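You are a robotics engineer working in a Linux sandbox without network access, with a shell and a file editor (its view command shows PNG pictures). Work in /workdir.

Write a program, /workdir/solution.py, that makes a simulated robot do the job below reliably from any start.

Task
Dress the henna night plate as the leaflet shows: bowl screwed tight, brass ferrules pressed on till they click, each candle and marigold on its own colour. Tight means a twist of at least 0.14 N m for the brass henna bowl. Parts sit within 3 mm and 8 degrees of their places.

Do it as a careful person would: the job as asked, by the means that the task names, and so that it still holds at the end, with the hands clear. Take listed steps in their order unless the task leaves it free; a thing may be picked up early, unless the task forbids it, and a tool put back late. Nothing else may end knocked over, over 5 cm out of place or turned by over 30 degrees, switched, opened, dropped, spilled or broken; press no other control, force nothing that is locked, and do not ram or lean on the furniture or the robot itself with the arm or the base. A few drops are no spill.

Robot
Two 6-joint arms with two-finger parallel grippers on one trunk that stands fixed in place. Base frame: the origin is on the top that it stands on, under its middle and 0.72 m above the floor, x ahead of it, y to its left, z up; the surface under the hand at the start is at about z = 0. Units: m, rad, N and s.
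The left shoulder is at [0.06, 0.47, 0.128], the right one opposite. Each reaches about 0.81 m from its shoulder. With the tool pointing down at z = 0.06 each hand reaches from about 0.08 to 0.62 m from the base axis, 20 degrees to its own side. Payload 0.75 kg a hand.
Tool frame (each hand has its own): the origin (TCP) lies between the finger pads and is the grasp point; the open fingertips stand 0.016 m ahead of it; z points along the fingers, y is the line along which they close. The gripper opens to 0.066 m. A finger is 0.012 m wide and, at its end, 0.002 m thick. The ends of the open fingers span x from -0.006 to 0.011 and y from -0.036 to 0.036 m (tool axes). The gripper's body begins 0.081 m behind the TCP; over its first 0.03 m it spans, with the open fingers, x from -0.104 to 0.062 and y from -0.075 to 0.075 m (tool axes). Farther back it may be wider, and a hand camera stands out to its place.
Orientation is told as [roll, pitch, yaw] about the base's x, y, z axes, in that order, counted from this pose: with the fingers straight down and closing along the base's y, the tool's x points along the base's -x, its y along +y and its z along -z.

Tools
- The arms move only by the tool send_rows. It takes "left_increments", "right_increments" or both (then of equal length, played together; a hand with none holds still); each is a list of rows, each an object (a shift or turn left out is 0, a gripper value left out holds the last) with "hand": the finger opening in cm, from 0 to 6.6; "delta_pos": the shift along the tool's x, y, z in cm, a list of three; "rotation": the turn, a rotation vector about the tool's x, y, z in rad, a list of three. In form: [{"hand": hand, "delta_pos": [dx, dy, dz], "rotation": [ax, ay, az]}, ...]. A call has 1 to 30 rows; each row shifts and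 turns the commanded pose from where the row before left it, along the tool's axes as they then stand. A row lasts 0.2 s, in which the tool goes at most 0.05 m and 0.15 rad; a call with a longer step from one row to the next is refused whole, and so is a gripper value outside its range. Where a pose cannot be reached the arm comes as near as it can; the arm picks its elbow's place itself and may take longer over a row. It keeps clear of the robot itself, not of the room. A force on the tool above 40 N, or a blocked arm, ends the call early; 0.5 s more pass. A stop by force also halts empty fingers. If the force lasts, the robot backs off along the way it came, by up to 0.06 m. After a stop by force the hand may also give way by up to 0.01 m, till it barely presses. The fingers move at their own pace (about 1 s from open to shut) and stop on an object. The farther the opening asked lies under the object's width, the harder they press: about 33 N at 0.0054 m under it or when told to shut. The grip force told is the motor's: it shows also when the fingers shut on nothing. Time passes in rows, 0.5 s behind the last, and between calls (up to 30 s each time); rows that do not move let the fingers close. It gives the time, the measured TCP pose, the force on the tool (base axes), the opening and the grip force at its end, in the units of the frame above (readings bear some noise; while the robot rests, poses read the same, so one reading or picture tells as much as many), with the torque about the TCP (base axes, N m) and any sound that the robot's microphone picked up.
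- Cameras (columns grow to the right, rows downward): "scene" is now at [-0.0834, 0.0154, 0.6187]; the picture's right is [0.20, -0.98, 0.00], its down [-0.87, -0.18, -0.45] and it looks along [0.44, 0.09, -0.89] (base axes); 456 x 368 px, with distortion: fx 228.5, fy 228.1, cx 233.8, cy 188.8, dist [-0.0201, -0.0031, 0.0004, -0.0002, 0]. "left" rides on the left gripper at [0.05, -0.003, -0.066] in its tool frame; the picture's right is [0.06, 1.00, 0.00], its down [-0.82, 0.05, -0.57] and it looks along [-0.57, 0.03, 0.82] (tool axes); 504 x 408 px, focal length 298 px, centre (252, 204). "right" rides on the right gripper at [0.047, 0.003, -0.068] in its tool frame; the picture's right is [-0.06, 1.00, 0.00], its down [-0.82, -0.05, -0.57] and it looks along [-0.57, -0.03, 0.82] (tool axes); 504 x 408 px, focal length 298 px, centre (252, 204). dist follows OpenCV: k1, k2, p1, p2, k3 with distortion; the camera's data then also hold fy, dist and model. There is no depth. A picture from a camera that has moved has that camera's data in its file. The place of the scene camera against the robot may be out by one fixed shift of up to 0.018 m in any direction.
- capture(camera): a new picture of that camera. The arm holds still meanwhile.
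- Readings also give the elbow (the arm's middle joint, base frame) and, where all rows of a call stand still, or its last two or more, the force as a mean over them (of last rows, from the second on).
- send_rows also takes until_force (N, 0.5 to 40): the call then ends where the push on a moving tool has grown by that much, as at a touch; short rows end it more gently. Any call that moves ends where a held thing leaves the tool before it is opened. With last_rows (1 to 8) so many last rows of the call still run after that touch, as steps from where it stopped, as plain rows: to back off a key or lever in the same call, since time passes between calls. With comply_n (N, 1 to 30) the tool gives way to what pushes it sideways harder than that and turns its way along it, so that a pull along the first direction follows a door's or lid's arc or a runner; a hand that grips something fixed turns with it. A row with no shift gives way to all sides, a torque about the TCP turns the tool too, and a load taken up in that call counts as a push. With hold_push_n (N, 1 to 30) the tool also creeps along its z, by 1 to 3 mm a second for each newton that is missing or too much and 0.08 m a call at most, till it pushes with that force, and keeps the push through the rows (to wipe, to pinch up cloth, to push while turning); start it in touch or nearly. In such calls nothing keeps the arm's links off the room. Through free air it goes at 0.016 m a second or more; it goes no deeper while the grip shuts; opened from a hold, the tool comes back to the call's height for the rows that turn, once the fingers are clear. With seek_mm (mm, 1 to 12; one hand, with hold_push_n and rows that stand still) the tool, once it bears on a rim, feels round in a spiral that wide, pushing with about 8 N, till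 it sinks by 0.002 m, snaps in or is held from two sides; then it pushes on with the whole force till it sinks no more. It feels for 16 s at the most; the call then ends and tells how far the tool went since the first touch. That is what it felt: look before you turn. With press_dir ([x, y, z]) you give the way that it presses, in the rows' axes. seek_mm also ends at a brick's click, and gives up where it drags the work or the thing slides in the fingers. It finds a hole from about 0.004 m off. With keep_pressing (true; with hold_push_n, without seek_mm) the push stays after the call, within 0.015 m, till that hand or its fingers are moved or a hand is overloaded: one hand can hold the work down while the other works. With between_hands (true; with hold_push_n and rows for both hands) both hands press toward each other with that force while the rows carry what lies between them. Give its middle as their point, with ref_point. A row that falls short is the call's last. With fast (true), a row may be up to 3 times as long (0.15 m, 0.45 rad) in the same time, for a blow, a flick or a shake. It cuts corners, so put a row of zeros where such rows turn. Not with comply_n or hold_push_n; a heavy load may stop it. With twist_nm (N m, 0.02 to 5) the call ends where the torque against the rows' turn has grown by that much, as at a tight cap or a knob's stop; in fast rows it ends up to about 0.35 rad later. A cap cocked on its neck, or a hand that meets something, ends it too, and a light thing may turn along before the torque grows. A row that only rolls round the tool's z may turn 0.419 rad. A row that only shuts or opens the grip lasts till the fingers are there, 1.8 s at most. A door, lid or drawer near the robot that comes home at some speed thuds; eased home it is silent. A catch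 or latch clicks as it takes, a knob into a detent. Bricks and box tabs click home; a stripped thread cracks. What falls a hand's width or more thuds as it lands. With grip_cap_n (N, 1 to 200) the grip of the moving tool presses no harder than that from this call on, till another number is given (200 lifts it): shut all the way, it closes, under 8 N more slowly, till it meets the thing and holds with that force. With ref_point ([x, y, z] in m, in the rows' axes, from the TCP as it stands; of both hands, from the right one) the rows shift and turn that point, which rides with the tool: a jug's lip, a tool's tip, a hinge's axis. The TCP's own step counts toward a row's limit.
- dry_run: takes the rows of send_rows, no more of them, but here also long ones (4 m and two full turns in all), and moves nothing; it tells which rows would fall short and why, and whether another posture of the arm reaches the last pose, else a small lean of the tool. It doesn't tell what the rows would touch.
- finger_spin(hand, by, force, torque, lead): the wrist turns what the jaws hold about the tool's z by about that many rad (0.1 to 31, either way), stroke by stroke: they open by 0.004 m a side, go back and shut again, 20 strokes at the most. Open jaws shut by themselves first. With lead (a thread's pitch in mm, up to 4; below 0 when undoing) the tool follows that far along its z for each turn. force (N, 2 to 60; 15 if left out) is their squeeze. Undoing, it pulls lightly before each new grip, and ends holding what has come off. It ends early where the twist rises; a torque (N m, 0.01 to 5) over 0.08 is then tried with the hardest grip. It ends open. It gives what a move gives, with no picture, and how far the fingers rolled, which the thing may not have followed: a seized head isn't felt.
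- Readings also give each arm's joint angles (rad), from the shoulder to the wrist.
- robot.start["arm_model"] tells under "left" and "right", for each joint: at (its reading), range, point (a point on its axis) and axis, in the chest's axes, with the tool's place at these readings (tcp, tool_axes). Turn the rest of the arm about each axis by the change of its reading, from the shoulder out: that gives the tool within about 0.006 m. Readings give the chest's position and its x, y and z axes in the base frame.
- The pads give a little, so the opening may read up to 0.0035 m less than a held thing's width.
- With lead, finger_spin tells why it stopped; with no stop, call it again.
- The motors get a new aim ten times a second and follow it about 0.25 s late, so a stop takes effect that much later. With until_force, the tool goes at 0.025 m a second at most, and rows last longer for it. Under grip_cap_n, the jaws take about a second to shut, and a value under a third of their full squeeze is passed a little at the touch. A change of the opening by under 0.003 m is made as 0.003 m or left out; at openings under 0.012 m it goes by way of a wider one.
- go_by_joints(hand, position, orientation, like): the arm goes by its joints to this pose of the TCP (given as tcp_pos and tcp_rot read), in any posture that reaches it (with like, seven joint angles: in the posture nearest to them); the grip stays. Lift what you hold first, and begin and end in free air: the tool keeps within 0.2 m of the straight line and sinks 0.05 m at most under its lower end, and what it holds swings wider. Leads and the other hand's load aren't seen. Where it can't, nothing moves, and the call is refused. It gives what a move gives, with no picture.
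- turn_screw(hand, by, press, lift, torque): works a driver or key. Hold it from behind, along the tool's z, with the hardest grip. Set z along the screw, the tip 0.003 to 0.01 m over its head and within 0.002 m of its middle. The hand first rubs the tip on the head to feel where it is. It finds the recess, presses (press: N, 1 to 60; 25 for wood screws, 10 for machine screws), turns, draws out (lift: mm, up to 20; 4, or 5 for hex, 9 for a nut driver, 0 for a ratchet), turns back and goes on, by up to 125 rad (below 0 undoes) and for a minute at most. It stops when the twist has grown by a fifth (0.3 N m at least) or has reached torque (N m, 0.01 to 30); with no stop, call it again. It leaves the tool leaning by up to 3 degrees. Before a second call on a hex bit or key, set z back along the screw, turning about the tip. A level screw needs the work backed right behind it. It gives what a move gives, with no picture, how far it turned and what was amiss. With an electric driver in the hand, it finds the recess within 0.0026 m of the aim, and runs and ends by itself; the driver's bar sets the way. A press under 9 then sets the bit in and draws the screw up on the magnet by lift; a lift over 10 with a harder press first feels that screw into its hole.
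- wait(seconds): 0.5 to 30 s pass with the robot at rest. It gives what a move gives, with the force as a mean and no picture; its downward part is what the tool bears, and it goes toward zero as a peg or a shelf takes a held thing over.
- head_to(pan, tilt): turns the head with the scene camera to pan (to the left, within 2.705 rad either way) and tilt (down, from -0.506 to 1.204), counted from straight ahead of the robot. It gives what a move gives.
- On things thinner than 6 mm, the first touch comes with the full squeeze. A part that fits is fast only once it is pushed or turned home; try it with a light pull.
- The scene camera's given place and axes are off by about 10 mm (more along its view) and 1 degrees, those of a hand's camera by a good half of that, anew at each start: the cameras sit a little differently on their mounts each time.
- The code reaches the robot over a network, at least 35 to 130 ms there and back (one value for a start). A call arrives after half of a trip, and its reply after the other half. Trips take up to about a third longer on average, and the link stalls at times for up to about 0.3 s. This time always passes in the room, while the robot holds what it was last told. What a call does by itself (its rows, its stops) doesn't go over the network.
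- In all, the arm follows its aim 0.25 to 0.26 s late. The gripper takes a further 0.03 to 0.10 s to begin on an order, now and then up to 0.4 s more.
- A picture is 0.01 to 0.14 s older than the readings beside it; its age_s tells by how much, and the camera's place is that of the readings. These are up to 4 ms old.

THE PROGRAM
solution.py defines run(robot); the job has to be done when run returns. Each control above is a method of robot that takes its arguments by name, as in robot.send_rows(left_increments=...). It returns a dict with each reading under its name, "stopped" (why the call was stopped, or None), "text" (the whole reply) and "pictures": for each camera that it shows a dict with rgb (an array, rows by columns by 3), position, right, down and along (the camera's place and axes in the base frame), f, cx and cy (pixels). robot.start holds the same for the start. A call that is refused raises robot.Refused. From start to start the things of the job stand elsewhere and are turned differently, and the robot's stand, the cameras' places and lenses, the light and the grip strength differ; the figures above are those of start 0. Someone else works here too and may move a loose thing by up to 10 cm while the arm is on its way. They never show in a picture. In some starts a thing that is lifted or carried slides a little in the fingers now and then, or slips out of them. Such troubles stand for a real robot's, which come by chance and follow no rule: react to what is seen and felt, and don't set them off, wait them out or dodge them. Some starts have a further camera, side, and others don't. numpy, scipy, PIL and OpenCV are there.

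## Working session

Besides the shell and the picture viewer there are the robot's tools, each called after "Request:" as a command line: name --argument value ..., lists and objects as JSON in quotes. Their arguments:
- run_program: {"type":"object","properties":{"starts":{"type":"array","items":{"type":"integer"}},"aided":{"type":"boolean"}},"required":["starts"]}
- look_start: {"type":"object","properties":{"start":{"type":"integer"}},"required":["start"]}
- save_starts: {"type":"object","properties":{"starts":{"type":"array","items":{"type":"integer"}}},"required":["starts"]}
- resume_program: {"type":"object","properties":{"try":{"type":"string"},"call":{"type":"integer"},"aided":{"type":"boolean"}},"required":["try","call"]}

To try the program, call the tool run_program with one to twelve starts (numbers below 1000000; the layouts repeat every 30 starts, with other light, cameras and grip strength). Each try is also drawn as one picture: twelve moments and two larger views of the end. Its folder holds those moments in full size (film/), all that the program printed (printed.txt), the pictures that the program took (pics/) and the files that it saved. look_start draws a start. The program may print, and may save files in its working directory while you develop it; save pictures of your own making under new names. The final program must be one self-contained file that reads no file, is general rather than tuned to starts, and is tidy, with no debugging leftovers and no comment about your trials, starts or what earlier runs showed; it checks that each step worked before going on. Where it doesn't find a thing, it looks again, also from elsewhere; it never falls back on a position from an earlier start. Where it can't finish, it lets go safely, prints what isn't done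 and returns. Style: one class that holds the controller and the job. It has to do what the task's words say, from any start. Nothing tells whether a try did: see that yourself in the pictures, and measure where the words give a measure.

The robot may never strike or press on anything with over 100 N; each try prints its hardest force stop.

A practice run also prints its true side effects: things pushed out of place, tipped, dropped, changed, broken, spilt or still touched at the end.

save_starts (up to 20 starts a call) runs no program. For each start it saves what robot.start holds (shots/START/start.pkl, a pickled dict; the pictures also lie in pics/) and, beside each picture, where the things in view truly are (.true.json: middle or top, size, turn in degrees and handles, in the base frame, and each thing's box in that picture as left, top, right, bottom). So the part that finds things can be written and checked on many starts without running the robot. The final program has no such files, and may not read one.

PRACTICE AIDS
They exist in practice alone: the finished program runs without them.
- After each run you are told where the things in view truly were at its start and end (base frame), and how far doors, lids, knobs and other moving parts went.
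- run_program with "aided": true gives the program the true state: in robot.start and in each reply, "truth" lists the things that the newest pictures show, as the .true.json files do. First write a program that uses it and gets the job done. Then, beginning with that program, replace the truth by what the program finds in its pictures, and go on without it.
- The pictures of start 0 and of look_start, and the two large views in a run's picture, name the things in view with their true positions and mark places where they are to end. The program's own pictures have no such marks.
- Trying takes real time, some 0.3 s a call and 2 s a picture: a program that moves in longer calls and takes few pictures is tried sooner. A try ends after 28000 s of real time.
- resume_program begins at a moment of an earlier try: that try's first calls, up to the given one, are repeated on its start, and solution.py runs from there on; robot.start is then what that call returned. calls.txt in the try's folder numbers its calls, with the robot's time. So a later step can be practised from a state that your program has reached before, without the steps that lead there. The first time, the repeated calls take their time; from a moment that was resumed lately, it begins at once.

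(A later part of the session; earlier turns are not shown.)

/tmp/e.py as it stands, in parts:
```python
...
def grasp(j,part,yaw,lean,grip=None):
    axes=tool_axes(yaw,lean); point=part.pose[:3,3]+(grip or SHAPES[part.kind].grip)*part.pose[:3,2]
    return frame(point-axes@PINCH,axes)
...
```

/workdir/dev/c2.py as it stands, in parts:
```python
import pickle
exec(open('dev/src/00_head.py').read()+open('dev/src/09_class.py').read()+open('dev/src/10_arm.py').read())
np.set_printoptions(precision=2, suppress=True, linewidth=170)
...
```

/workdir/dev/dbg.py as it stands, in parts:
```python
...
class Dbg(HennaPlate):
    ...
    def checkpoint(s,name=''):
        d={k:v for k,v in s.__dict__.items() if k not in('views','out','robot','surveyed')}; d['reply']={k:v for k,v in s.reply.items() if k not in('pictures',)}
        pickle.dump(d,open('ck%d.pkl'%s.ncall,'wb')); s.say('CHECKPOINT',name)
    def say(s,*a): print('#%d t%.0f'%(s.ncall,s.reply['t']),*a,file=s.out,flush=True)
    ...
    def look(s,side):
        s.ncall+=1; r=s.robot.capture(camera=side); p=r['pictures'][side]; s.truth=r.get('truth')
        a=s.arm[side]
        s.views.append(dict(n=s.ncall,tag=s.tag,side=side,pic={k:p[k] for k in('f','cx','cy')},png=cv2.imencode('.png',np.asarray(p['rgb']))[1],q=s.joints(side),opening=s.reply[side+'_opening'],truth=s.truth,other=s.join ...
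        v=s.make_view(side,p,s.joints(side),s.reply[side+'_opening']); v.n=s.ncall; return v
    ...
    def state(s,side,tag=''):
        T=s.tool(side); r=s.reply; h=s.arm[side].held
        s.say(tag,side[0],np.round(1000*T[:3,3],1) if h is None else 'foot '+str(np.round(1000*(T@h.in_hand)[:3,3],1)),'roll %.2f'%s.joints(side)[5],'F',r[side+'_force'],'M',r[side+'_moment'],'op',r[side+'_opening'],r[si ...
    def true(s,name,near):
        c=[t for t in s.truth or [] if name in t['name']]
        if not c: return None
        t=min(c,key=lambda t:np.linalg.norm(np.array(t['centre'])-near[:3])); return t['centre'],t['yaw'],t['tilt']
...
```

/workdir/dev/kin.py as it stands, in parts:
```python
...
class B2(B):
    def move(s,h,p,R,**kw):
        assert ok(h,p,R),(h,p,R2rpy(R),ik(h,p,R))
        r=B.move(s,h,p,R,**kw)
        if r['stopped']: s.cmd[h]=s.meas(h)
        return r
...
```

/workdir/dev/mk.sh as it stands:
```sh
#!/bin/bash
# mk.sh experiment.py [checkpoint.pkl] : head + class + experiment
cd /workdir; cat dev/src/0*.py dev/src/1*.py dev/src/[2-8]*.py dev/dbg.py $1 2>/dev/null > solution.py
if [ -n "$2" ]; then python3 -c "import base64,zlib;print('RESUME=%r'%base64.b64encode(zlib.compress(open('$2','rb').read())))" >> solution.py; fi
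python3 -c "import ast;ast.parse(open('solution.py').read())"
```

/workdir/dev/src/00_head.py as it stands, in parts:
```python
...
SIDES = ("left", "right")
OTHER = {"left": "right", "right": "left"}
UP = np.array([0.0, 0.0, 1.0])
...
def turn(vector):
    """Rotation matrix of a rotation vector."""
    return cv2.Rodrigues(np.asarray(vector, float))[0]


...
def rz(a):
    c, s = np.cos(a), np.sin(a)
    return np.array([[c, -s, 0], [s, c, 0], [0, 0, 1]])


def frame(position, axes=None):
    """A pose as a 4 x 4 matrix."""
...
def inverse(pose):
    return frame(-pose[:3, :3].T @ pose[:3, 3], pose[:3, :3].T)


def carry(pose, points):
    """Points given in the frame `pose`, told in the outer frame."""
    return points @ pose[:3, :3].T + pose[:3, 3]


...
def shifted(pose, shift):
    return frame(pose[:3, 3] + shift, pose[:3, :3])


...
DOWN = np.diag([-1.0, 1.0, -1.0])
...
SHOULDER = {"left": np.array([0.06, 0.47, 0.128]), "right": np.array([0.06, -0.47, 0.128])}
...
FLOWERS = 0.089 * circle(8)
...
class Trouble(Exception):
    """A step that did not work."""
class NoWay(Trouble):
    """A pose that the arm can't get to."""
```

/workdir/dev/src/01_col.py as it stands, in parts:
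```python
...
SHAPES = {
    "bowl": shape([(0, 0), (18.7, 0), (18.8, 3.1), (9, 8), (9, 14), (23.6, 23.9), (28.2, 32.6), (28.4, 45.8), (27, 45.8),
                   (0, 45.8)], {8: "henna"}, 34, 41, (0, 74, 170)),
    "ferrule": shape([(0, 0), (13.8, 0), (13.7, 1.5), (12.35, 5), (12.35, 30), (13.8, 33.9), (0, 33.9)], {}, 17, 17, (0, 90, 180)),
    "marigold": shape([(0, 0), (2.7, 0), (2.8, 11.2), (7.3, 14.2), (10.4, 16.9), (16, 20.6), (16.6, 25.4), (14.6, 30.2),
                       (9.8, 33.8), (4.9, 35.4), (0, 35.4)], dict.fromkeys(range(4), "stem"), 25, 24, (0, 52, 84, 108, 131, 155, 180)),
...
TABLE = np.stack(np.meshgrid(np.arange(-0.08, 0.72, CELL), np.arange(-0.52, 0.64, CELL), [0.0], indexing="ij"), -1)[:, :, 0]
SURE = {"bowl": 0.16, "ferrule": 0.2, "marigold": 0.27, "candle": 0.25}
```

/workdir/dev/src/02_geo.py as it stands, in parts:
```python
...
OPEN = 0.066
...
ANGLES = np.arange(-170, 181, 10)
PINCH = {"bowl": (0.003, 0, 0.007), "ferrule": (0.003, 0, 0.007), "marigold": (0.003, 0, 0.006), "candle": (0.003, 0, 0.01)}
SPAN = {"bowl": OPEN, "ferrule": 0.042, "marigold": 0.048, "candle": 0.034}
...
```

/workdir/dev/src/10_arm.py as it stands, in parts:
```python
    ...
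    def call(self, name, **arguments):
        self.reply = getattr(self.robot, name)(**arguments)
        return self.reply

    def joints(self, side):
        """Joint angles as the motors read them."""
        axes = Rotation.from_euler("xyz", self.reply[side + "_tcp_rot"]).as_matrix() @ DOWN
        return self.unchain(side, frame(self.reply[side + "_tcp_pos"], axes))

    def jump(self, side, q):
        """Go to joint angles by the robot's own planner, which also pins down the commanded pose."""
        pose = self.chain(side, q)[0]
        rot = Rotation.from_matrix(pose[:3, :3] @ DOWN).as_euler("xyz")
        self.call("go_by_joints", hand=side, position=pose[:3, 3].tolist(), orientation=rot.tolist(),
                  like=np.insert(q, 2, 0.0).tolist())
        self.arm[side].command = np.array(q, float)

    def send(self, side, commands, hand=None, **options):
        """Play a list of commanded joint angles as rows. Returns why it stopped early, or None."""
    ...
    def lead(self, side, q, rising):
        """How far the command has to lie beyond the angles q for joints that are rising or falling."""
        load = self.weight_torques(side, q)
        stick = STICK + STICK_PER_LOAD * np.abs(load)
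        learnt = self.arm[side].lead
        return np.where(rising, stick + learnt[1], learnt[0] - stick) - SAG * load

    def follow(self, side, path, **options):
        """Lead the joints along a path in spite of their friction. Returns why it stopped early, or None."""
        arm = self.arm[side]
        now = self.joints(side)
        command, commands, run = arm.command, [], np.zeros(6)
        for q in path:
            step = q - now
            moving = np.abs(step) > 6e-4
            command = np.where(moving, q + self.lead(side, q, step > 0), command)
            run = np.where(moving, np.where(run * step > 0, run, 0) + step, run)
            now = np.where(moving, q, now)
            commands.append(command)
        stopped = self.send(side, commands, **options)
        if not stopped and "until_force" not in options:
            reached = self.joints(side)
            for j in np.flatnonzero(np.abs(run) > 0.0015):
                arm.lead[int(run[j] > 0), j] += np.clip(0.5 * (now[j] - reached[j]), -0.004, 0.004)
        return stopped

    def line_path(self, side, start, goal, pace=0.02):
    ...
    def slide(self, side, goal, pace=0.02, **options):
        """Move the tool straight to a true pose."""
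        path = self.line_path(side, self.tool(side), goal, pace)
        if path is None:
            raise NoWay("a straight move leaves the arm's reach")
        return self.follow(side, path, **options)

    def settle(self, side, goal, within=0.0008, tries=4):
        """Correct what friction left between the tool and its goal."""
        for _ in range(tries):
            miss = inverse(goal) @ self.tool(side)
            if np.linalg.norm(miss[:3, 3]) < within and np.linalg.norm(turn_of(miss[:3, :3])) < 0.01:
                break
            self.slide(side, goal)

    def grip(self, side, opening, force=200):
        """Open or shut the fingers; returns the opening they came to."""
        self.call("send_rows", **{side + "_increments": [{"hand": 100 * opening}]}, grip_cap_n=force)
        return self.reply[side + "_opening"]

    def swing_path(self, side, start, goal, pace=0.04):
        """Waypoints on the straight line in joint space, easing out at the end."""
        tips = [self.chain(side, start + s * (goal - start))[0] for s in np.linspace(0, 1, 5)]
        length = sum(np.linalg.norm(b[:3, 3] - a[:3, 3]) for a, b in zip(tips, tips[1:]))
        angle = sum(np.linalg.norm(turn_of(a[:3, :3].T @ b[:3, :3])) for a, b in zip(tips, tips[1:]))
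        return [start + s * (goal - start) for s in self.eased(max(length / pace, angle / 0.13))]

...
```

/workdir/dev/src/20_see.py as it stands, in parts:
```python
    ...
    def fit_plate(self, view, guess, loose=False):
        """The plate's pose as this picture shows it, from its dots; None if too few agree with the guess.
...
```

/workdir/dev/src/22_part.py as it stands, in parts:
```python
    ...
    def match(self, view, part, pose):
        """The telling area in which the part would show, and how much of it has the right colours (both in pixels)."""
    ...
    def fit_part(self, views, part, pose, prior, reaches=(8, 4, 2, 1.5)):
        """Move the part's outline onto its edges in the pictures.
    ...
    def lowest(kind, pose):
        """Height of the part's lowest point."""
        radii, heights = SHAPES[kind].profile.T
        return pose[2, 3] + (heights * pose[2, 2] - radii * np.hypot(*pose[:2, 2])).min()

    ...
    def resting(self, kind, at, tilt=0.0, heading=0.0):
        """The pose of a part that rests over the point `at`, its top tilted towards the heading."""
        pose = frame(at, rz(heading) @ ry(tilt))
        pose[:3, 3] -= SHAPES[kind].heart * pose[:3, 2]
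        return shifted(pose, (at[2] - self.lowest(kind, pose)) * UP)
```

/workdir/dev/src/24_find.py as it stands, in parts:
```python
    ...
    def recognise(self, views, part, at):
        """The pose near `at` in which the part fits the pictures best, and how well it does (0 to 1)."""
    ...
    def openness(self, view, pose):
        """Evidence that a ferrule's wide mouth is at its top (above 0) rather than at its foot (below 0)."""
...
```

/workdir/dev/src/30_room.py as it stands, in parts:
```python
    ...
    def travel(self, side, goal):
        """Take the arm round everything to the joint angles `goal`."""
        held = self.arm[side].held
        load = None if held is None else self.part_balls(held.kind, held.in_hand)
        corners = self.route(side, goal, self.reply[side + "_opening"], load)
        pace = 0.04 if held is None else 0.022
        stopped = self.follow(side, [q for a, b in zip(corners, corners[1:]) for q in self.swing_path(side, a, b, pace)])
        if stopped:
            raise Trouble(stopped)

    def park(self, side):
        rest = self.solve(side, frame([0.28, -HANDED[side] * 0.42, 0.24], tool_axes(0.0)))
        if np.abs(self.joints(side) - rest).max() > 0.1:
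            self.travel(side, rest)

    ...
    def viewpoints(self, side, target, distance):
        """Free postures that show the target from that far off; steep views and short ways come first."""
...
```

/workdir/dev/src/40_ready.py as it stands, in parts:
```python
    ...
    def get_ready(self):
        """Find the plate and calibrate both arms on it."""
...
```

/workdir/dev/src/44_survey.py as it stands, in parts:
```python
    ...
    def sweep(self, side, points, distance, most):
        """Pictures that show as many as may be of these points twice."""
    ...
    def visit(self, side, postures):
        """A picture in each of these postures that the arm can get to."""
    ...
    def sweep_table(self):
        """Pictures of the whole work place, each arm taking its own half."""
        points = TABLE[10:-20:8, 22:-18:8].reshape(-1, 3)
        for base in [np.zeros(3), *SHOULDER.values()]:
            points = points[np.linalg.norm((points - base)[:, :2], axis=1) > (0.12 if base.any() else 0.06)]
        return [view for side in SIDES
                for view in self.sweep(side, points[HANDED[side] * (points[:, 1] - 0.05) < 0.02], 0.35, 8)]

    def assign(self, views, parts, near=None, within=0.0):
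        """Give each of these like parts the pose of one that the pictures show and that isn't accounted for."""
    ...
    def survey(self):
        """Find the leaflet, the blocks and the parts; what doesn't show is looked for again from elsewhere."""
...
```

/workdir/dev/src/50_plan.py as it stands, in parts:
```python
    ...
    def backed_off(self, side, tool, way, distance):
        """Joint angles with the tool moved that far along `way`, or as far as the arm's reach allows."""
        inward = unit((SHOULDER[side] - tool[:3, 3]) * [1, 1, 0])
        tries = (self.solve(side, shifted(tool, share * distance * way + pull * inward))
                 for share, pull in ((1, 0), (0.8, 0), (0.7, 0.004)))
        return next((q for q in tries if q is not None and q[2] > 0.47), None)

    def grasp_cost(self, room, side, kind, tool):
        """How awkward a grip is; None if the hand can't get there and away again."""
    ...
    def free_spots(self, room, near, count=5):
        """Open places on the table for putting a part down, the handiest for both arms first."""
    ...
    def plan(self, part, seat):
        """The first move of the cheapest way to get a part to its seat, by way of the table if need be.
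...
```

```bash
cd /workdir && cat dev/dbg.py dev/x.py dev/e7.py dev/off.py dev/sv.py dev/t7.py dev/t8.py dev/mock.py; ls shots/0 runs/013_start0; cat shots/0/pics/*scene*.true.json | head -c 3000
```

```text
import pickle, time, traceback
np.set_printoptions(precision=4, suppress=True, linewidth=200)
RESUME=None
class Dbg(HennaPlate):
    """development wrapper: logs pictures and calls"""
    def __init__(s,robot):
        s.views=[]; s.tag=''; s.out=open('dbg.txt','w'); s.ncall=0; s.truth=robot.start.get('truth'); s.things={}
        if RESUME:
            import base64,zlib
            s.__dict__.update(pickle.loads(zlib.decompress(base64.b64decode(RESUME)))); s.robot=robot
        else: super().__init__(robot)
    def checkpoint(s,name=''):
        d={k:v for k,v in s.__dict__.items() if k not in('views','out','robot','surveyed')}; d['reply']={k:v for k,v in s.reply.items() if k not in('pictures',)}
        pickle.dump(d,open('ck%d.pkl'%s.ncall,'wb')); s.say('CHECKPOINT',name)
    def say(s,*a): print('#%d t%.0f'%(s.ncall,s.reply['t']),*a,file=s.out,flush=True)
    def call(s,name,**k):
        s.ncall+=1; r=super().call(name,**k)
        extra=[l for l in r['text'].split('\n') if not l.startswith(('t:','left_','right_','chest','head','left joints','right joints','stops so far'))]
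        if extra: s.say('TEXT',name,extra)
        return r
    def look(s,side):
        s.ncall+=1; r=s.robot.capture(camera=side); p=r['pictures'][side]; s.truth=r.get('truth')
        a=s.arm[side]
        s.views.append(dict(n=s.ncall,tag=s.tag,side=side,pic={k:p[k] for k in('f','cx','cy')},png=cv2.imencode('.png',np.asarray(p['rgb']))[1],q=s.joints(side),opening=s.reply[side+'_opening'],truth=s.truth,other=s.joints(OTHER[side]),held=None if a.held is None else (a.held.kind,a.held.colour,a.held.in_hand.copy()),plate=s.plate,parts=[(x.kind,x.colour,x.pose.copy()) for x in s.parts]))
        v=s.make_view(side,p,s.joints(side),s.reply[side+'_opening']); v.n=s.ncall; return v
    def dump(s):
        for a in s.arm.values(): a.held=None
        pickle.dump(dict(views=s.views,arm=s.arm,plate=s.plate),open('log.pkl','wb'))
    def state(s,side,tag=''):
        T=s.tool(side); r=s.reply; h=s.arm[side].held
        s.say(tag,side[0],np.round(1000*T[:3,3],1) if h is None else 'foot '+str(np.round(1000*(T@h.in_hand)[:3,3],1)),'roll %.2f'%s.joints(side)[5],'F',r[side+'_force'],'M',r[side+'_moment'],'op',r[side+'_opening'],r[side+'_grasp_force'],(r['stopped'] or '')[:40])
    def true(s,name,near):
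        c=[t for t in s.truth or [] if name in t['name']]
        if not c: return None
        t=min(c,key=lambda t:np.linalg.norm(np.array(t['centre'])-near[:3])); return t['centre'],t['yaw'],t['tilt']
def guarded(f):
    def run(robot):
        j=Dbg(robot)
        try: f(j)
        except Exception: j.say(traceback.format_exc()); print('EXC',traceback.format_exc()[-300:])
        finally: j.dump()
    return run

# experiment helpers
def P(k,c,pose): return SimpleNamespace(kind=k,colour=c,pose=pose,in_hand=None)
def locate(j,s,part):
    m=j.middle(part.kind,part.pose); vs=[]
    for k in range(2):
        qs=j.viewpoints(s,m,0.18)
        if vs: qs=[q for q in qs if np.linalg.norm((j.tool(s,q)@j.arm[s].mount)[:3,3]-vs[0].pose[:3,3])>0.1] or qs
        j.travel(s,qs[0]); j.tag='loc'; vs.append(j.look(s))
    part.pose,q=j.fit_part(vs,part,part.pose,lambda p:[j.lowest(part.kind,p)/0.002],(14,8,4,2,1.5))
    j.say('located',part.kind,j.middle(part.kind,part.pose),part.pose[:3,2],round(q,2),'low %.4f'%j.lowest(part.kind,part.pose),j.true(part.kind,m))
def grasp(j,part,yaw,lean,grip=None):
    axes=tool_axes(yaw,lean); point=part.pose[:3,3]+(grip or SHAPES[part.kind].grip)*part.pose[:3,2]
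    return frame(point-axes@PINCH,axes)
def inhand(j,s,tag='hand'):
    part=j.arm[s].held; j.tag=tag; v=j.look(s); old=part.in_hand
    g=np.array([0,0,SHAPES[part.kind].grip]); loose=4 if tag=='gripped' else 1
    def prior(p):
        h=inverse(v.tool)@p
        return np.r_[(carry(h,g)-carry(old,g))/[0.003,0.0003*loose,0.003],(h[:3,2]-old[:3,2])/[0.1,0.01*loose,0.1]]
    pose,q=max((j.fit_part([v],part,v.tool@old,prior,r) for r in ((3,2,1.5),(14,8,4,2,1.5))),key=lambda r:r[1])
    part.in_hand=inverse(v.tool)@pose; part.pose=pose; g=np.array([0,0,SHAPES[part.kind].grip])
    j.say(tag,'grip pt',np.round(1000*carry(part.in_hand,g),1),'axis',np.round(part.in_hand[:3,2],3),'q %.2f'%q,'mid',np.round(j.middle(part.kind,pose),4),j.true(part.kind,pose[:3,3])); return v
def pick(j,s,part,yaw,lean,force=200,grip=None,opening=OPEN):
    j.grip(s,opening)
    T=grasp(j,part,yaw,lean,grip); pre=shifted(T,-0.05*T[:3,2]); j.travel(s,j.solve(s,pre)); j.tag='pre'; v=j.look(s)
    old=part.pose; part.pose,q=j.fit_part([v],part,old,lambda p:np.r_[(p[:3,3]-old[:3,3])/0.001,(p[:3,2]-old[:3,2])/0.02],(8,4,2,1.5)); j.say('pre',np.round(1000*(part.pose[:3,3]-old[:3,3]),1),round(q,2))
    T=grasp(j,part,yaw,lean,grip); j.slide(s,T,0.012); j.settle(s,T); j.state(s,'at')
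    j.grip(s,0,force); j.state(s,'shut'); part.in_hand=inverse(j.tool(s))@part.pose; j.arm[s].held=part
    inhand(j,s,'gripped'); j.slide(s,shifted(j.tool(s),0.05*UP),0.012); inhand(j,s,'lifted')
def tool_for(j,s,point,axes=None,axis=UP):
    h=j.arm[s].held.in_hand; axes=j.tool(s)[:3,:3] if axes is None else axes
    for _ in range(3): axes=turn(np.cross(axes@h[:3,2],axis))@axes
    return frame(point-axes@h[:3,3],axes)
def over(j,s,place,height,yaw,lean):
    T=tool_for(j,s,carry(j.plate,place)+(height+0.02)*UP,tool_axes(yaw,lean)); j.travel(s,j.solve(s,T))
    for k in range(2):
        v=inhand(j,s,'over'); pl=j.fit_plate(v,j.plate)
        if pl is not None: j.say('plate',np.round(1000*(pl[:3,3]-j.plate[:3,3]),1),v.dots); j.plate=pl
        T=tool_for(j,s,carry(j.plate,place)+height*UP); j.slide(s,T,0.01); j.settle(s,T,0.0004)
    j.state(s,'over'); j.say('want',np.round(1000*carry(j.plate,place),1))
def descend(j,s,place,z0,z1,step=0.002,off=(0,0,0)):
    for z in np.arange(z0,z1-1e-6,-step):
        L=j.arm[s].lead.copy(); j.slide(s,tool_for(j,s,carry(j.plate,place)+z*UP+off),0.01); j.arm[s].lead=L; j.state(s,'z%.0f'%(z*1000))
def raw(j,s,rows,**k):
    j.call('send_rows',**{s+'_increments':rows},**k); j.state(s,'raw')
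def resync(j,s): j.jump(s,j.joints(s))
def from_truth(j,s,part,name):
    j.tag='lost'; j.look(s); c,yaw,tilt=j.true(name,part.pose[:3,3]); j.say('truth',c,yaw,tilt)
    part.pose=j.resting(part.kind,np.array([c[0]+0.0015,c[1]+0.0015,0.004*(np.linalg.norm(c[:2]-j.plate[:2,3])<0.12)]))
@guarded
def run(j):
    s='left'; b=j.parts[0]
    b.in_hand=frame([0.0032,0.0004,0.048],DOWN); inhand(j,s)
    T=tool_for(j,s,j.plate[:3,3]+0.019*UP); j.slide(s,T); j.settle(s,T,0.0004); inhand(j,s); j.state(s)
    descend(j,s,np.zeros(3),0.016,0.002); inhand(j,s,'down'); j.checkpoint('down')
# offline helper: load the class without a robot
import glob,pickle,time,json,sys
exec(''.join(open(f).read() for f in sorted(glob.glob('/workdir/dev/src/[0-8]*.py'))))
np.set_printoptions(precision=4, suppress=True, linewidth=170)
def job(s):
    return HennaPlate(SimpleNamespace(start=pickle.load(open(f'/workdir/shots/{s}/start.pkl','rb'))))
def load(path):
    import re
    s=int(re.search(r'start(\d+)',path).group(1)); j=job(s%30); D=pickle.load(open(path+'/log.pkl','rb')); j.arm=D['arm']; j.plate=D['plate']
    def view(d):
        v=j.make_view(d['side'],dict(d['pic'],rgb=cv2.imdecode(d['png'],1)),d['q'],d['opening']); v.d=d; v.raw=cv2.imdecode(d['png'],1)[:,:,::-1].copy(); return v
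    return j,D['views'],view
def sheet(ims,cols,out='/workdir/dev/a.png',scale=1):
    ims=[cv2.resize(i,None,fx=scale,fy=scale,interpolation=cv2.INTER_AREA if scale<1 else cv2.INTER_CUBIC) for i in ims]
    while len(ims)%cols: ims.append(ims[0]*0)
    cv2.imwrite(out,np.vstack([np.hstack(ims[i:i+cols]) for i in range(0,len(ims),cols)]))
def ortho(j,v,origin,a,b,ra,rb,cell,grid=0.01,gamma=0.6):
    """picture resampled on the plane origin+u*a+w*b ; u to the right, w up"""
    us=np.arange(ra[0],ra[1],cell); ws=np.arange(rb[1],rb[0],-cell)
    P=origin+us[None,:,None]*a+ws[:,None,None]*b
    im=cv2.remap(v.raw,j.project(v,P).astype(np.float32),None,cv2.INTER_CUBIC); im=np.clip((im/255.)**gamma*255,0,255).astype(np.uint8); o=im.copy()
    if grid:
        for u in np.arange(np.ceil(ra[0]/grid),ra[1]/grid)*grid:
            x=int(round((u-ra[0])/cell)); cv2.line(o,(x,0),(x,len(ws)),(255,0,0) if abs(u)>1e-9 else (0,0,255),1); cv2.putText(im,'%d'%round(u*1000),(x+1,10),0,0.3,(0,0,0)); cv2.putText(o,'%d'%round(u*1000),(x+1,10),0,0.3,(0,0,0))
        for w in np.arange(np.ceil(rb[0]/grid),rb[1]/grid)*grid:
            y=int(round((rb[1]-w)/cell)); cv2.line(o,(0,y),(len(us),y),(255,0,0) if abs(w)>1e-9 else (0,0,255),1); cv2.putText(im,'%d'%round(w*1000),(0,y-1),0,0.3,(0,0,0)); cv2.putText(o,'%d'%round(w*1000),(0,y-1),0,0.3,(0,0,0))
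    return cv2.addWeighted(im,0.7,o,0.3,0)
def overlay(j,v,part,pose,size=70,scale=2,edges=True):
    c=j.project(v,j.middle(part.kind,pose)); M=np.array([[scale,0,-scale*(c[0]-size)],[0,scale,-scale*(c[1]-size)]],float)
    im=cv2.warpAffine(v.raw,M,(2*size*scale,2*size*scale),flags=cv2.INTER_CUBIC)
    f=cv2.warpAffine(v.free.astype(np.uint8),M,im.shape[:2]); im[f==0,0]=120
    pts,n=j.outline(v,part.kind,pose)
    for p in j.project(v,carry(pose,pts)): cv2.circle(im,tuple(int(round(x)) for x in M@np.r_[p,1]),1,(255,255,0),-1)
    if edges:
        pts,n,px,w=j.part_edges(v,part,pose,2)
        for p,ww in zip(px,w): cv2.circle(im,tuple(int(round(x)) for x in M@np.r_[p,1]),1,(0,0,255) if ww>0.5 else (255,0,255),-1)
    return im
# sv.py run n1 n2 ... : show logged views (with held / nearest part overlay)
exec(open('/workdir/dev/off.py').read())
j,V,view=load('/workdir/runs/'+sys.argv[1]); a=sys.argv[2:]; ims=[]
sc=float(a.pop(0)[1:]) if a and a[0][0]=='s' else 0.75
if len(a)==1 and '-' in a[0]: lo,hi=map(int,a[0].split('-')); a=[d['n'] for d in V if lo<=d['n']<=hi]
for n in a:
    k=[i for i,d in enumerate(V) if d['n']==int(n)][0]; d=V[k]; v=view(d); im=v.raw.copy()
    todo=[(kind,pose,(255,255,0)) for kind,c,pose in d.get('parts',[]) if not(d['held'] and d['held'][0]==kind and np.linalg.norm(pose[:3,3]-v.tool[:3,3])<0.3)]
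    if d['held']: todo.append((d['held'][0],v.tool@d['held'][2],(0,255,0)))
    for kind,pose,col in todo:
        if (pose[:3,3]-v.pose[:3,3])@v.pose[:3,2]>0.04:
            try: pts=j.outline(v,kind,pose)[0]
            except Exception: continue
            for p in j.project(v,carry(pose,pts)).round().astype(int):
                if 0<=p[0]<504 and 0<=p[1]<408: im[p[1],p[0]]=col
    im=im[::-1,::-1].copy(); cv2.putText(im,f"{n} {d['side'][0]} {d['tag']}",(4,400),0,0.6,(0,0,255),2); ims.append(im)
sheet(ims,min(len(ims),int(1600/504/sc)),scale=sc)
exec(open('/workdir/dev/off.py').read())
N={'bowl':'brass henna bowl','ferrule':'candle ferrule','marigold':'plastic marigold','candle':'candle'}
for s in sys.argv[1:]:
    j,V,view=load(f'runs/{s}'); vs=[view(d) for d in V if d['tag'] in('survey','leaf')]
    T={(t['name'],tuple(t['centre'])):t for d in V for t in d['truth']}.values()
    t0=time.time(); j.leaflet=j.find_leaflet(vs); L=[t for t in T if t['name']=='leaflet' and t['centre'][1]>-0.4][0]
    j.blocks=j.find_blocks(vs)
    print(s,'leaf',round(j.contrast,2),np.round(1000*(j.leaflet[:2,3]+[0.0965,0]-L['centre'][:2])),round(np.degrees(np.arctan2(j.leaflet[1,0],j.leaflet[0,0]))-L['yaw']-90,1),'blocks',[np.round(b[:2],3).tolist() for b in j.find_blocks(vs)],round(j.contrast,2),'%.1fs'%(time.time()-t0))
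    for kind,colour,n in PARTS:
        part=SimpleNamespace(kind=kind,colour=colour); t0=time.time(); out=[]; got=[]
        for at in j.spots(vs,part)[:n+6]:
            pose,q=j.recognise(vs,part,at); m=carry(pose,SHAPES[kind].length/2*UP)
            if any(np.linalg.norm(m-g)<0.015 for g in got): continue
            got.append(m)
            t=min((t for t in T if t['name']==N[kind]),key=lambda t:np.linalg.norm(m-t['centre'])); e=np.linalg.norm(m-t['centre'])
            out.append('%.2f'%q+('(%d,%d/%d)'%(1000*e,np.degrees(np.arccos(pose[2,2])),t['tilt']) if e<0.02 else 'X[%.2f,%.2f]'%tuple(m[:2]) if q>0.1 else 'x'))
        print('  ',kind,colour,' '.join(out),'%.1fs'%(time.time()-t0))
# planner on all 30 layouts (truth from the shots; random headings)
exec(open('/workdir/dev/off.py').read())
K={'brass henna bowl':'bowl','candle ferrule':'ferrule','plastic marigold':'marigold','candle':'candle'}
def layout(n,rng):
    j=job(n); T={}
    for f in glob.glob(f'/workdir/shots/{n}/pics/*.true.json'):
        for t in json.load(open(f))['things']: T[t['name'],tuple(t['centre'])]=t
    T=list(T.values()); j.boxes={}
    for t in T:
        c=np.array(t['centre'])
        if t['name']=='henna night plate': j.plate=frame([c[0],c[1],0.004],rz(np.radians(t['yaw'])))
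        if t['name']=='leaflet' and c[1]>-0.4:
            R=rz(np.radians(t['yaw']+90)); j.leaflet=frame(np.r_[c[:2],0]-0.0965*R[:,0],R@ry(0.49)); j.boxes['leaflet']=(j.leaflet@frame([0.1,0,0.1525]),np.array([0.104,0.214,0.156]))
    C=[t['centre'] for t in T if t['name']=='candle']
    if j.plate is None or len(C)<4: return None
    b=np.r_[np.mean(C,0)[:2],0]; j.blocks=[b,np.array([0.265,b[1]+0.5,0])]
    for i,b in enumerate(j.blocks): j.boxes[i]=(frame(b),np.array([0.053,0.053,0.02]))
    for t in T:
        if t['name'] in K:
            k=K[t['name']]; at=np.r_[t['centre'][:2],0]; at[2]=j.floor(k,at)
            j.parts.append(SimpleNamespace(kind=k,colour='x',pose=j.resting(k,at,np.radians(t['tilt']),rng.uniform(0,6.28)),place=None))
    return j
if __name__=='__main__':
  rng=np.random.default_rng(1)
  for n in map(int,sys.argv[1:]):
    j=layout(n,rng)
    if j is None: continue
    out=[]; t0=time.time()
    for kind,places in (('bowl',[None]),('ferrule',[1,3,5,7]),('marigold',[0,2,4,6]),('candle',[1,3,5,7])):
        for part,pl in zip([p for p in j.parts if p.kind==kind],places):
            seat=j.plate@frame((np.zeros(3) if pl is None else FLOWERS[pl])+{'candle':0.016,'marigold':0.008}.get(kind,0)*UP); s=''
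            for k in range(5):
                try: m=j.plan(part,seat)
                except Trouble as e: s+='FAIL'+str(part.pose[:2,3].round(2)); break
                s+='%s%d'%(m.side[0],m.angle)+('' if k else '(%.1f)'%m.cost)
                if m.stop is None: break
                part.pose=m.stop; s+='^' if m.stop[2,2]>0.9 else '_'
            part.pose=seat; out.append(kind[0].upper()+':'+s)
    print(n,' '.join(out),'%.0fs'%(time.time()-t0),flush=True)
# kinematic mock for crash tests (no pictures)
exec(open('/workdir/dev/off.py').read())
class Mock:
    def __init__(s,n):
        s.start=pickle.load(open(f'/workdir/shots/{n}/start.pkl','rb')); s.r=dict(s.start); s.r['stopped']=None; s.n=0;s.rows=0
    def pose(s,side): return frame(s.r[side+'_tcp_pos'],Rotation.from_euler('xyz',s.r[side+'_tcp_rot']).as_matrix()@DOWN)
    def set(s,side,T): s.r[side+'_tcp_pos']=T[:3,3].tolist(); s.r[side+'_tcp_rot']=Rotation.from_matrix(T[:3,:3]@DOWN).as_euler('xyz').tolist()
    def go_by_joints(s,hand,position,orientation,like): s.r[hand+'_tcp_pos']=position; s.r[hand+'_tcp_rot']=orientation; return dict(s.r)
    def send_rows(s,**k):
        s.n+=1
        for side in SIDES:
            for row in k.get(side+'_increments',[]):
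                s.rows+=1
                s.set(side,nudged(s.pose(side),np.r_[np.array(row.get('delta_pos',[0,0,0]))/100,row.get('rotation',[0,0,0])]))
                if 'hand' in row: s.r[side+'_opening']=row['hand']/100
        return dict(s.r)
    def capture(s,camera): return s.start
runs/013_start0:
calls.txt
ck103.pkl
dbg.txt
film
film.png
log.pkl
pics
printed.txt
solution.py

shots/0:
pics
start.pkl
{"time_s": 0.0, "things": [{"name": "henna night plate", "centre": [0.331, 0.043, 0.011], "size": [0.248, 0.248, 0.021], "yaw": -94.0, "tilt": 0, "foot_top_z": [0.0, 0.021], "box": [215, 128, 293, 194]}, {"name": "candle", "centre": [0.385, -0.195, 0.039], "size": [0.018, 0.018, 0.078], "yaw": 180.0, "tilt": 0, "foot_top_z": [0.0, 0.078], "box": [327, 144, 339, 159]}, {"name": "plastic marigold", "centre": [0.036, 0.092, 0.018], "size": [0.034, 0.034, 0.036], "yaw": -154.0, "tilt": 0, "foot_top_z": [0.0, 0.036], "box": [209, 239, 222, 252]}, {"name": "candle", "centre": [0.445, -0.195, 0.039], "size": [0.018, 0.018, 0.078], "yaw": 180.0, "tilt": 0, "foot_top_z": [0.0, 0.078], "box": [327, 128, 339, 144]}, {"name": "plastic marigold", "centre": [0.361, 0.214, 0.018], "size": [0.034, 0.034, 0.036], "yaw": 175.0, "tilt": 0, "foot_top_z": [0.0, 0.036], "box": [198, 136, 209, 146]}, {"name": "candle", "centre": [0.385, -0.255, 0.039], "size": [0.018, 0.018, 0.078], "yaw": 180.0, "tilt": 0, "foot_top_z": [0.0, 0.078], "box": [346, 147, 360, 162]}, {"name": "plastic marigold", "centre": [0.185, 0.327, 0.018], "size": [0.034, 0.034, 0.036], "yaw": 64.0, "tilt": 0, "foot_top_z": [0.0, 0.036], "box": [145, 176, 157, 186]}, {"name": "candle", "centre": [0.445, -0.255, 0.039], "size": [0.018, 0.018, 0.078], "yaw": 180.0, "tilt": 0, "foot_top_z": [0.0, 0.078], "box": [346, 131, 360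, 147]}, {"name": "plastic marigold", "centre": [0.281, 0.379, 0.018], "size": [0.034, 0.034, 0.036], "yaw": 12.0, "tilt": 0, "foot_top_z": [0.0, 0.036], "box": [142, 147, 152, 158]}, {"name": "brass henna bowl", "centre": [0.435, 0.299, 0.025], "size": [0.057, 0.057, 0.049], "yaw": 15.0, "tilt": 0, "foot_top_z": [0.0, 0.049], "box": [176, 109, 193, 129]}, {"name": "candle ferrule", "centre": [0.139, -0.102, 0.013], "size": [0.027, 0.027, 0.034], "yaw": -135.0, "tilt": 91, "foot_top_z": [0.0, 0.027], "box": [286, 217, 302, 232]}, {"name": "candle ferrule", "centre": [0.576, -0.224, 0.013], "size": [0.027, 0.027, 0.034], "yaw": 172.0, "tilt": 91, "foot_top_z": [0.0, 0.027], "box": [333, 114, 343, 122]}, {"name": "candle ferrule", "centre": [0.314, -0.164, 0.013], "size": [0.027, 0.027, 0.034], "yaw": -8.0, "tilt": 91, "foot_top_z": [0.0, 0.027], "box": [314, 167, 325, 182]}, {"name": "candle ferrule", "centre": [0.045, -0.084, 0.013], "size": [0.027, 0.027, 0.034], "yaw": 168.0, "tilt": 91, "foot_top_z": [0.0, 0.027], "box": [276, 249, 291, 266]}, {"name": "leaflet", "centre": [0.613, 0.029, 0.133], "size": [0.42, 0.193, 0.265], "yaw": -91.0, "tilt": 0, "foot_top_z": [0.0, 0.265], "box": [209, 7, 349, 128]}, {"name": "lac bangle", "centre": [0.32, -0.445, 0.006], "size": [0.062, 0.062, 0.012], "yaw": -90.0, "tilt": 0, "foot_top_z": [0.0, 0.012], "box": [400, 180, 424, 201]}]}
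```

View /workdir/start0/pics/000_scene.png

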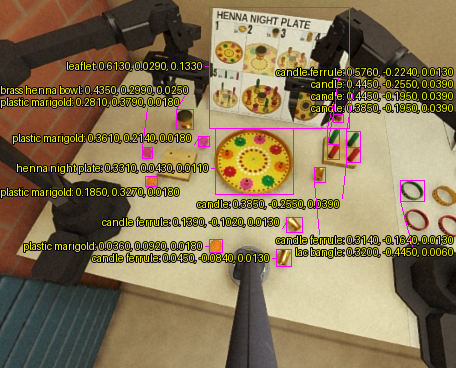

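```bash
cd /workdir && cat runs/013_start0/dbg.txt | cut -c1-220 | tail -40; cat runs/013_start0/printed.txt | tail -5; cat dev/e6.py
```

```text
#88 t126 hand grip pt [ 3.2  0.4 10.1] axis [-0.003  0.    -1.   ] q 0.06 mid [0.333  0.0447 0.047 ] ([0.331, 0.043, 0.032], -23.0, 0)
#94 t136 hand grip pt [ 2.9  0.4 10.1] axis [-0.002 -0.    -1.   ] q 0.08 mid [ 0.2736 -0.0212  0.0435] ([0.331, 0.043, 0.032], -23.0, 0)
#94 t136  l foot [273.8 -21.6  20.6] roll -0.00 F [7.7, -15.1, 0.1] M [0.16, 0.14, 0.0] op 0.0 25.8 
#95 t139 z16 l foot [276.2 -19.7  18.8] roll -0.17 F [6.5, -14.6, 0.2] M [0.22, 0.11, -0.01] op 0.0 26.3 
#96 t142 z14 l foot [276.4 -18.8  16.7] roll -0.33 F [7.4, -15.1, -0.8] M [0.16, 0.13, -0.01] op 0.0 25.8 
#97 t145 z12 l foot [276.3 -18.6  13.8] roll -0.48 F [6.5, -15.2, 0.2] M [0.15, 0.09, -0.01] op 0.0 25.8 
#98 t148 z10 l foot [276.  -20.1  13. ] roll -0.64 F [5.8, -14.7, -1.0] M [0.22, 0.1, -0.01] op 0.0 25.5 
#99 t151 z8 l foot [276.9 -19.5  10.4] roll -0.80 F [6.7, -14.5, -0.7] M [0.18, 0.08, 0.0] op 0.0 25.9 
#100 t154 z6 l foot [275.9 -19.5   9.9] roll -0.96 F [7.2, -14.3, -0.9] M [0.18, 0.17, 0.01] op 0.0 25.6 
#101 t157 z4 l foot [275.3 -18.8   7.1] roll -1.11 F [6.4, -13.8, -1.5] M [0.15, 0.13, 0.01] op 0.0 25.7 
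#102 t160 z2 l foot [275.5 -20.2   4.8] roll -1.28 F [4.1, -8.6, -1.4] M [-0.2, -0.07, 0.04] op 0.0 25.1 
#103 t160 down grip pt [3.1 0.3 9.4] axis [-0.004  0.    -1.   ] q 0.10 mid [ 0.2753 -0.0194  0.0284] ([0.331, 0.043, 0.032], -23.0, 0)
#103 t160 CHECKPOINT down
@guarded
def run(j):
    j.get_ready(); j.say('ready',j.plate[:3,3])
    things={}
    def note():
        for t in j.truth or []: things[(t['name'],tuple(t['centre']))]=t
    def go(s,p,d,tag,other=None):
        qs=j.viewpoints(s,np.array(p,float),d)
        if other is not None:
            c0=(j.tool(s,other)@j.arm[s].mount)[:3,3]
            qs=[q for q in qs if np.linalg.norm((j.tool(s,q)@j.arm[s].mount)[:3,3]-c0)>0.6*d]
        if not qs: j.say('no view',s,p,tag); return
        try: j.travel(s,qs[0])
        except Trouble as e: j.say(tag,e); return
        j.tag=tag; j.look(s); note(); return qs[0]
    for s in ('right','left'):
        j.park(OTHER[s]); y=-HANDED[s]
        for p in ((0.42,0.1),(0.14,0.13),(0.27,0.33),(0.5,0.33)): go(s,(p[0],y*p[1],0),0.36,'survey')
        go(s,(0.57,0.08+y*0.12,0.08),0.36,'leaf')
    for s in ('left','right'):
        j.park(OTHER[s]); y=-HANDED[s]; k=0
        for t in list(things.values()):
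            if t['name'] in('leaflet','henna night plate','lac bangle') or (t['centre'][1]>0.03)!=(s=='left'): continue
            if t['name']=='candle':
                k+=1
                if k>1: continue
            q=go(s,t['centre'],0.2,t['name'])
            if q is not None: go(s,t['centre'],0.2,t['name'],q)
```

```bash
cd /workdir && python3 - <<'EOF'
import re
p='dev/src/10_arm.py'; s=open(p).read()
s=s.replace('''    def follow(self, side, path, **options):
        """Lead the joints along a path in spite of their friction. Returns why it stopped early, or None."""
''','''    def follow(self, side, path, touching=False, **options):
        """Lead the joints along a path in spite of their friction, of which each move in free air teaches more."""
''')
s=s.replace('''        stopped = self.send(side, commands, **options)
        if not stopped and "until_force" not in options:
            reached = self.joints(side)
            for j in np.flatnonzero(np.abs(run) > 0.0015):
                arm.lead[int(run[j] > 0), j] += np.clip(0.5 * (now[j] - reached[j]), -0.004, 0.004)
        return stopped
''','''        stopped = self.send(side, commands, **options)
        if stopped:
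            raise Trouble(stopped)
        reached = self.joints(side)
        for j in () if touching else np.flatnonzero(np.abs(run) > 0.0015):
            arm.lead[int(run[j] > 0), j] += np.clip(0.5 * (now[j] - reached[j]), -0.004, 0.004)
''')
s=s.replace('''        return self.follow(side, path, **options)
''','''        self.follow(side, path, **options)
''')
s=s.replace('''        return self.reply[side + "_opening"]

''','''        return self.reply[side + "_opening"]

    def open(self, side, opening):
        if abs(self.reply[side + "_opening"] - opening) > 0.003:
            self.grip(side, opening)

''')
open(p,'w').write(s)
p='dev/src/30_room.py'; s=open(p).read()
s=s.replace('''        stopped = self.follow(side, [q for a, b in zip(corners, corners[1:]) for q in self.swing_path(side, a, b, pace)])
        if stopped:
            raise Trouble(stopped)
''','''        self.follow(side, [q for a, b in zip(corners, corners[1:]) for q in self.swing_path(side, a, b, pace)])
''')
open(p,'w').write(s)
p='dev/src/02_geo.py'; s=open(p).read()
s=s.replace('"bowl": (0.003, 0, 0.007)','"bowl": (0.001, 0, 0.007)')
s+='''WIDTH = {"bowl": (0.051, 0.059), "ferrule": (0.02, 0.029), "marigold": (0.024, 0.035), "candle": (0.012, 0.019)}
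SQUEEZE = {"bowl": 200, "ferrule": 200, "marigold": 15, "candle": 20}
HELD = {"bowl": 0.3, "ferrule": 0.22, "marigold": 0.22, "candle": 0.22}
'''
open(p,'w').write(s)
p='dev/dbg.py'; s=open(p).read()
s=s.replace("for x in s.parts]))","for x in s.parts if x.pose is not None]))")
open(p,'w').write(s)
EOF
cat > dev/src/46_locate.py <<'EOF'

    # ------------------------------------------------------------------ finding one part again

    @staticmethod
    def nearer(at):
        return min(SIDES, key=lambda side: np.linalg.norm(at - SHOULDER[side]))

    def close_views(self, side, part):
        """Slanting pictures of a part from near by and from two sides; those of a ferrule look into its ends."""
        self.park(OTHER[side])
        self.open(side, OPEN)
        middle, views = self.middle(part.kind, part.pose), []
        postures = self.viewpoints(side, middle, 0.17) + self.viewpoints(side, middle, 0.23)
        eyes = np.array([carry(self.tool(side, q), self.arm[side].mount[:3, 3]) for q in postures]).reshape(-1, 3)
        distances = np.linalg.norm(eyes - middle, axis=1)
        ways = (eyes - middle) / distances[:, None]
        worth = 0.8 * np.minimum(np.hypot(*ways.T[:2]), 0.55) - 3 * distances
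        if part.kind == "ferrule":
            worth += np.abs(ways @ part.pose[:3, 2])
        while len(views) < 2 and np.isfinite(worth).any():
            best = np.argmax(worth - 0.07 * np.abs(np.array(postures) - self.joints(side)).sum(1))
            seen = self.visit(side, [postures[best]])
            worth[np.linalg.norm(ways - ways[best], axis=1) < (0.5 if seen else 0.01)] = -np.inf
            views += seen
        return views

    def inspect(self, part):
        """Measure a loose part from near by; False if it isn't there."""
        at = self.middle(part.kind, part.pose)
        views = self.close_views(self.nearer(at), part)
        pose, quality = self.recognise(views, part, at)
        self.say("inspect", part.kind, part.colour, at, "->", self.middle(part.kind, pose), pose[:3, 2], "q %.2f" % quality, self.true(part.kind, at))
        if quality < SURE[part.kind]:
            self.assign(views, [part], at, 0.12)
            return False
        part.pose = pose
        if part.kind == "ferrule":
            evidence = [self.openness(view, pose) for view in views]
            self.say("openness", np.round(evidence, 2))
            if sum(evidence) < 0:
                part.pose = pose @ frame(SHAPES["ferrule"].length * UP, DOWN)
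        return True

    def locate(self, part):
        """Make sure of a loose part's pose. One that has gone is looked for round about, then all over the table."""
        last = None if part.pose is None else self.middle(part.kind, part.pose)
        for attempt in range(5):
            if part.pose is None and last is not None and attempt < 2:
                points = TABLE[::5, ::5].reshape(-1, 3)
                views = self.sweep(self.nearer(last), points[np.linalg.norm((points - last)[:, :2], axis=1) < 0.14], 0.28, 4)
                self.assign(views, [part], last, 0.2)
            if part.pose is None:
                self.assign(self.sweep_table(), [part])
            if part.pose is not None and self.inspect(part):
                return
        raise Trouble(f"the {part.colour} {part.kind} is nowhere to be seen")
EOF
cat > dev/src/60_handle.py <<'EOF'

    # ------------------------------------------------------------------ picking up and putting down

    def refit(self, view, part, pose, prior):
        """The better of a near and a wide search for the part's edges about this pose."""
        return max((self.fit_part([view], part, pose, prior, reaches) for reaches in ((3, 2, 1.5), (14, 8, 4, 2, 1.5))),
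                   key=lambda found: found[1])

    def see_standing(self, view, part, shift=0.003, lean=0.04):
        """Correct the pose of a part that has stayed about where it was; raises Trouble if it isn't there."""
        old, middle = part.pose, self.middle(part.kind, part.pose)
        pose, quality = self.refit(view, part, old, lambda p: np.r_[(self.middle(part.kind, p) - middle) / shift,
                                                                   (p[:3, 2] - old[:3, 2]) / lean])
        area, right = self.match(view, part, pose)
        self.say("standing", part.kind, np.round(1000 * (self.middle(part.kind, pose) - middle), 1), pose[:3, 2], "q %.2f col %.2f low %.4f" % (quality, right / (area + 1), self.lowest(part.kind, pose)))
        if quality < HELD[part.kind]:
            raise Trouble(f"the {part.kind} isn't where it was")
        part.pose = pose

    def see_held(self, side, slack=1):
        """Measure how the part sits in the fingers; returns the picture. The pads leave it free only in their plane."""
        part, view = self.arm[side].held, self.look(side)
        old, point = part.in_hand, SHAPES[part.kind].grip * UP

        def prior(pose):
            new = inverse(view.tool) @ pose
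            return np.r_[(carry(new, point) - carry(old, point)) / [0.003, 0.0003 * slack, 0.003],
                         (new[:3, 2] - old[:3, 2]) / [0.1, 0.01 * slack, 0.1]]

        part.pose, quality = self.refit(view, part, view.tool @ old, prior)
        part.in_hand = inverse(view.tool) @ part.pose
        self.say("held", part.kind, np.round(1000 * carry(part.in_hand, point), 1), np.round(part.in_hand[:3, 2], 3), "q %.2f" % quality, "op", view.opening)
        if quality < HELD[part.kind] or view.opening < WIDTH[part.kind][0]:
            raise Trouble(f"the {part.kind} isn't properly in the hand")
        return view

    def back_off(self, side, way, distance):
        q = self.backed_off(side, self.tool(side), way, distance)
        if q is None:
            raise NoWay("the arm can't back off")
        self.slide(side, self.tool(side, q), 0.012)

    def pick(self, part, move):
        """Grip a part as planned and lift it."""
        side, kind = move.side, part.kind
        self.park(OTHER[side])
        tool = self.grasp(kind, part.pose, move.spin, move.angle)
        in_hand = inverse(tool) @ part.pose
        self.open(side, SPAN[kind])
        self.travel(side, self.backed_off(side, tool, -tool[:3, 2], 0.045))
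        self.see_standing(self.look(side), part)
        tool = self.tool_for(in_hand, part.pose, tool)
        tool = shifted(tool, carry(part.pose, SHAPES[kind].grip * UP) - carry(tool, np.array(PINCH[kind])))
        self.slide(side, tool, 0.012)
        self.settle(side, tool, tries=2)
        self.state(side, "at")
        opening = self.grip(side, 0.0, SQUEEZE[kind])
        self.state(side, "shut")
        if not WIDTH[kind][0] < opening < WIDTH[kind][1]:
            raise Trouble(f"the fingers missed the {kind}")
        part.in_hand = inverse(self.tool(side)) @ part.pose
        part.in_hand[1, 3] -= carry(part.in_hand, SHAPES[kind].grip * UP)[1]
        self.arm[side].held = part
        self.back_off(side, UP, 0.04 if kind == "candle" else 0.02)
        self.see_held(side, 4)

    @staticmethod
    def tool_for(in_hand, pose, like):
        """The tool's pose, turned as little as may be from `like`, that gives a held part this foot and axis."""
        axes = like[:3, :3]
        for _ in range(3):
            axes = turn(np.cross(axes @ in_hand[:3, 2], pose[:3, 2])) @ axes
        return frame(pose[:3, 3] - axes @ in_hand[:3, 3], axes)

    def bring_over(self, side, pose, height):
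        """Carry the held part to that height over a pose, with the hand turned the handiest way."""
        part, room = self.arm[side].held, self.room(side, alone=True)
        tools = [pose @ frame(0, rz(spin)) @ inverse(part.in_hand) for spin in np.arange(72) * np.pi / 36]
        costs = [self.grasp_cost(room, side, part.kind, tool) for tool in tools]
        goals = [(cost, self.backed_off(side, tool, UP, height)) for cost, tool in zip(costs, tools) if cost is not None]
        goals = [(cost + 0.02 * np.abs(q - self.joints(side)).sum(), q) for cost, q in goals if q is not None]
        if not goals:
            raise NoWay(f"the {part.kind} can't be put there in this grip")
        self.travel(side, min(goals, key=lambda goal: goal[0])[1])

    def lower(self, side, pose, pace=0.01, **options):
        """Move the held part straight to a pose; returns the tool's goal."""
        tool = self.tool_for(self.arm[side].held.in_hand, pose, self.tool(side))
        self.slide(side, tool, pace, **options)
        return tool

    def let_go(self, side):
        """Open the fingers and draw them back."""
        part = self.arm[side].held
        part.pose = self.tool(side) @ part.in_hand
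        self.open(side, SPAN[part.kind])
        self.arm[side].held = None
        self.back_off(side, -self.tool(side)[:3, 2], 0.045)

    def set_down(self, side, pose):
        """Put the held part on the table."""
        part = self.arm[side].held
        self.bring_over(side, pose, 0.025)
        self.see_held(side)
        self.lower(side, shifted(pose, 0.005 * UP))
        self.state(side, "near")
        self.lower(side, shifted(pose, -0.003 * UP), 0.004, touching=True)
        self.state(side, "down")
        self.let_go(side)
EOF
cat > dev/x.py <<'EOF'

# experiment helpers
def raw(j,s,rows,**k):
    j.call('send_rows',**{s+'_increments':rows},**k); j.state(s,'raw')
def resync(j,s): j.jump(s,j.joints(s))
def over(j,s,place,height):
    seat=lambda h: j.plate@frame(place+h*UP)
    j.bring_over(s,seat(height),0.02)
    for k in range(2):
        j.tag='over'; v=j.see_held(s); pl=j.fit_plate(v,j.plate)
        if pl is not None: j.say('plate',np.round(1000*(pl[:3,3]-j.plate[:3,3]),1),v.dots); j.plate=pl
        j.settle(s,j.lower(s,seat(height)),0.0004)
    rel(j,s,place,'over')
def rel(j,s,place,tag=''):
    h=j.arm[s].held; p=inverse(j.plate)@j.tool(s)@h.in_hand; r=j.reply
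    j.say(tag,'rel',np.round(1000*(p[:3,3]-place),1),np.round(np.degrees(p[:2,2]),1),'roll %.2f'%j.joints(s)[5],'F',r[s+'_force'],'M',r[s+'_moment'],'op',r[s+'_opening'],(r['stopped'] or '')[:60])
def descend(j,s,place,z0,z1,step=0.002,off=(0,0,0)):
    for z in np.arange(z0,z1-1e-6,-step):
        j.lower(s,j.plate@frame(place+z*UP+off),touching=True); rel(j,s,place,'z%.0f'%(z*1000))
def fetch(j,part,seat):
    for k in range(4):
        j.locate(part); m=j.plan(part,seat); j.say('plan',part.kind,m.side,m.angle,round(m.spin,2),round(m.cost,2),None if m.stop is None else (m.stop[:3,3],m.stop[:3,2]))
        j.pick(part,m)
        if m.stop is None: return m.side
        j.set_down(m.side,m.stop)
EOF
cat > dev/e8.py <<'EOF'
@guarded
def run(j):
    j.get_ready(); j.say('ready',j.plate[:3,3]); j.tag='survey'; j.survey(); j.tag=''
    j.say('leaflet',None if j.leaflet is None else j.leaflet[:3,3],j.blocks)
    for p in j.parts: j.say(p.kind,p.colour,None if p.pose is None else (j.middle(p.kind,p.pose).round(3),round(np.degrees(np.arccos(p.pose[2,2])))))
    j.checkpoint('surveyed')
    for kind,place in (('bowl',np.zeros(3)),('ferrule',FLOWERS[1]),('marigold',FLOWERS[0]),('candle',FLOWERS[1])):
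        part=[p for p in j.parts if p.kind==kind][0]
        try:
            s=fetch(j,part,j.plate@frame(place+(kind!='bowl')*0.01*UP)); j.checkpoint('holding '+kind)
            j.set_down(s,j.resting(kind,j.free_spots(j.room(s,alone=True),part.pose[:3,3]*[1,1,0])[0])); j.inspect(part)
        except Trouble as e:
            j.say('TROUBLE',e); print('TROUBLE',kind,e); return
EOF
cat dev/x.py dev/e8.py > /tmp/e.py && dev/mk.sh /tmp/e.py && echo ok
```

```text
ok
```

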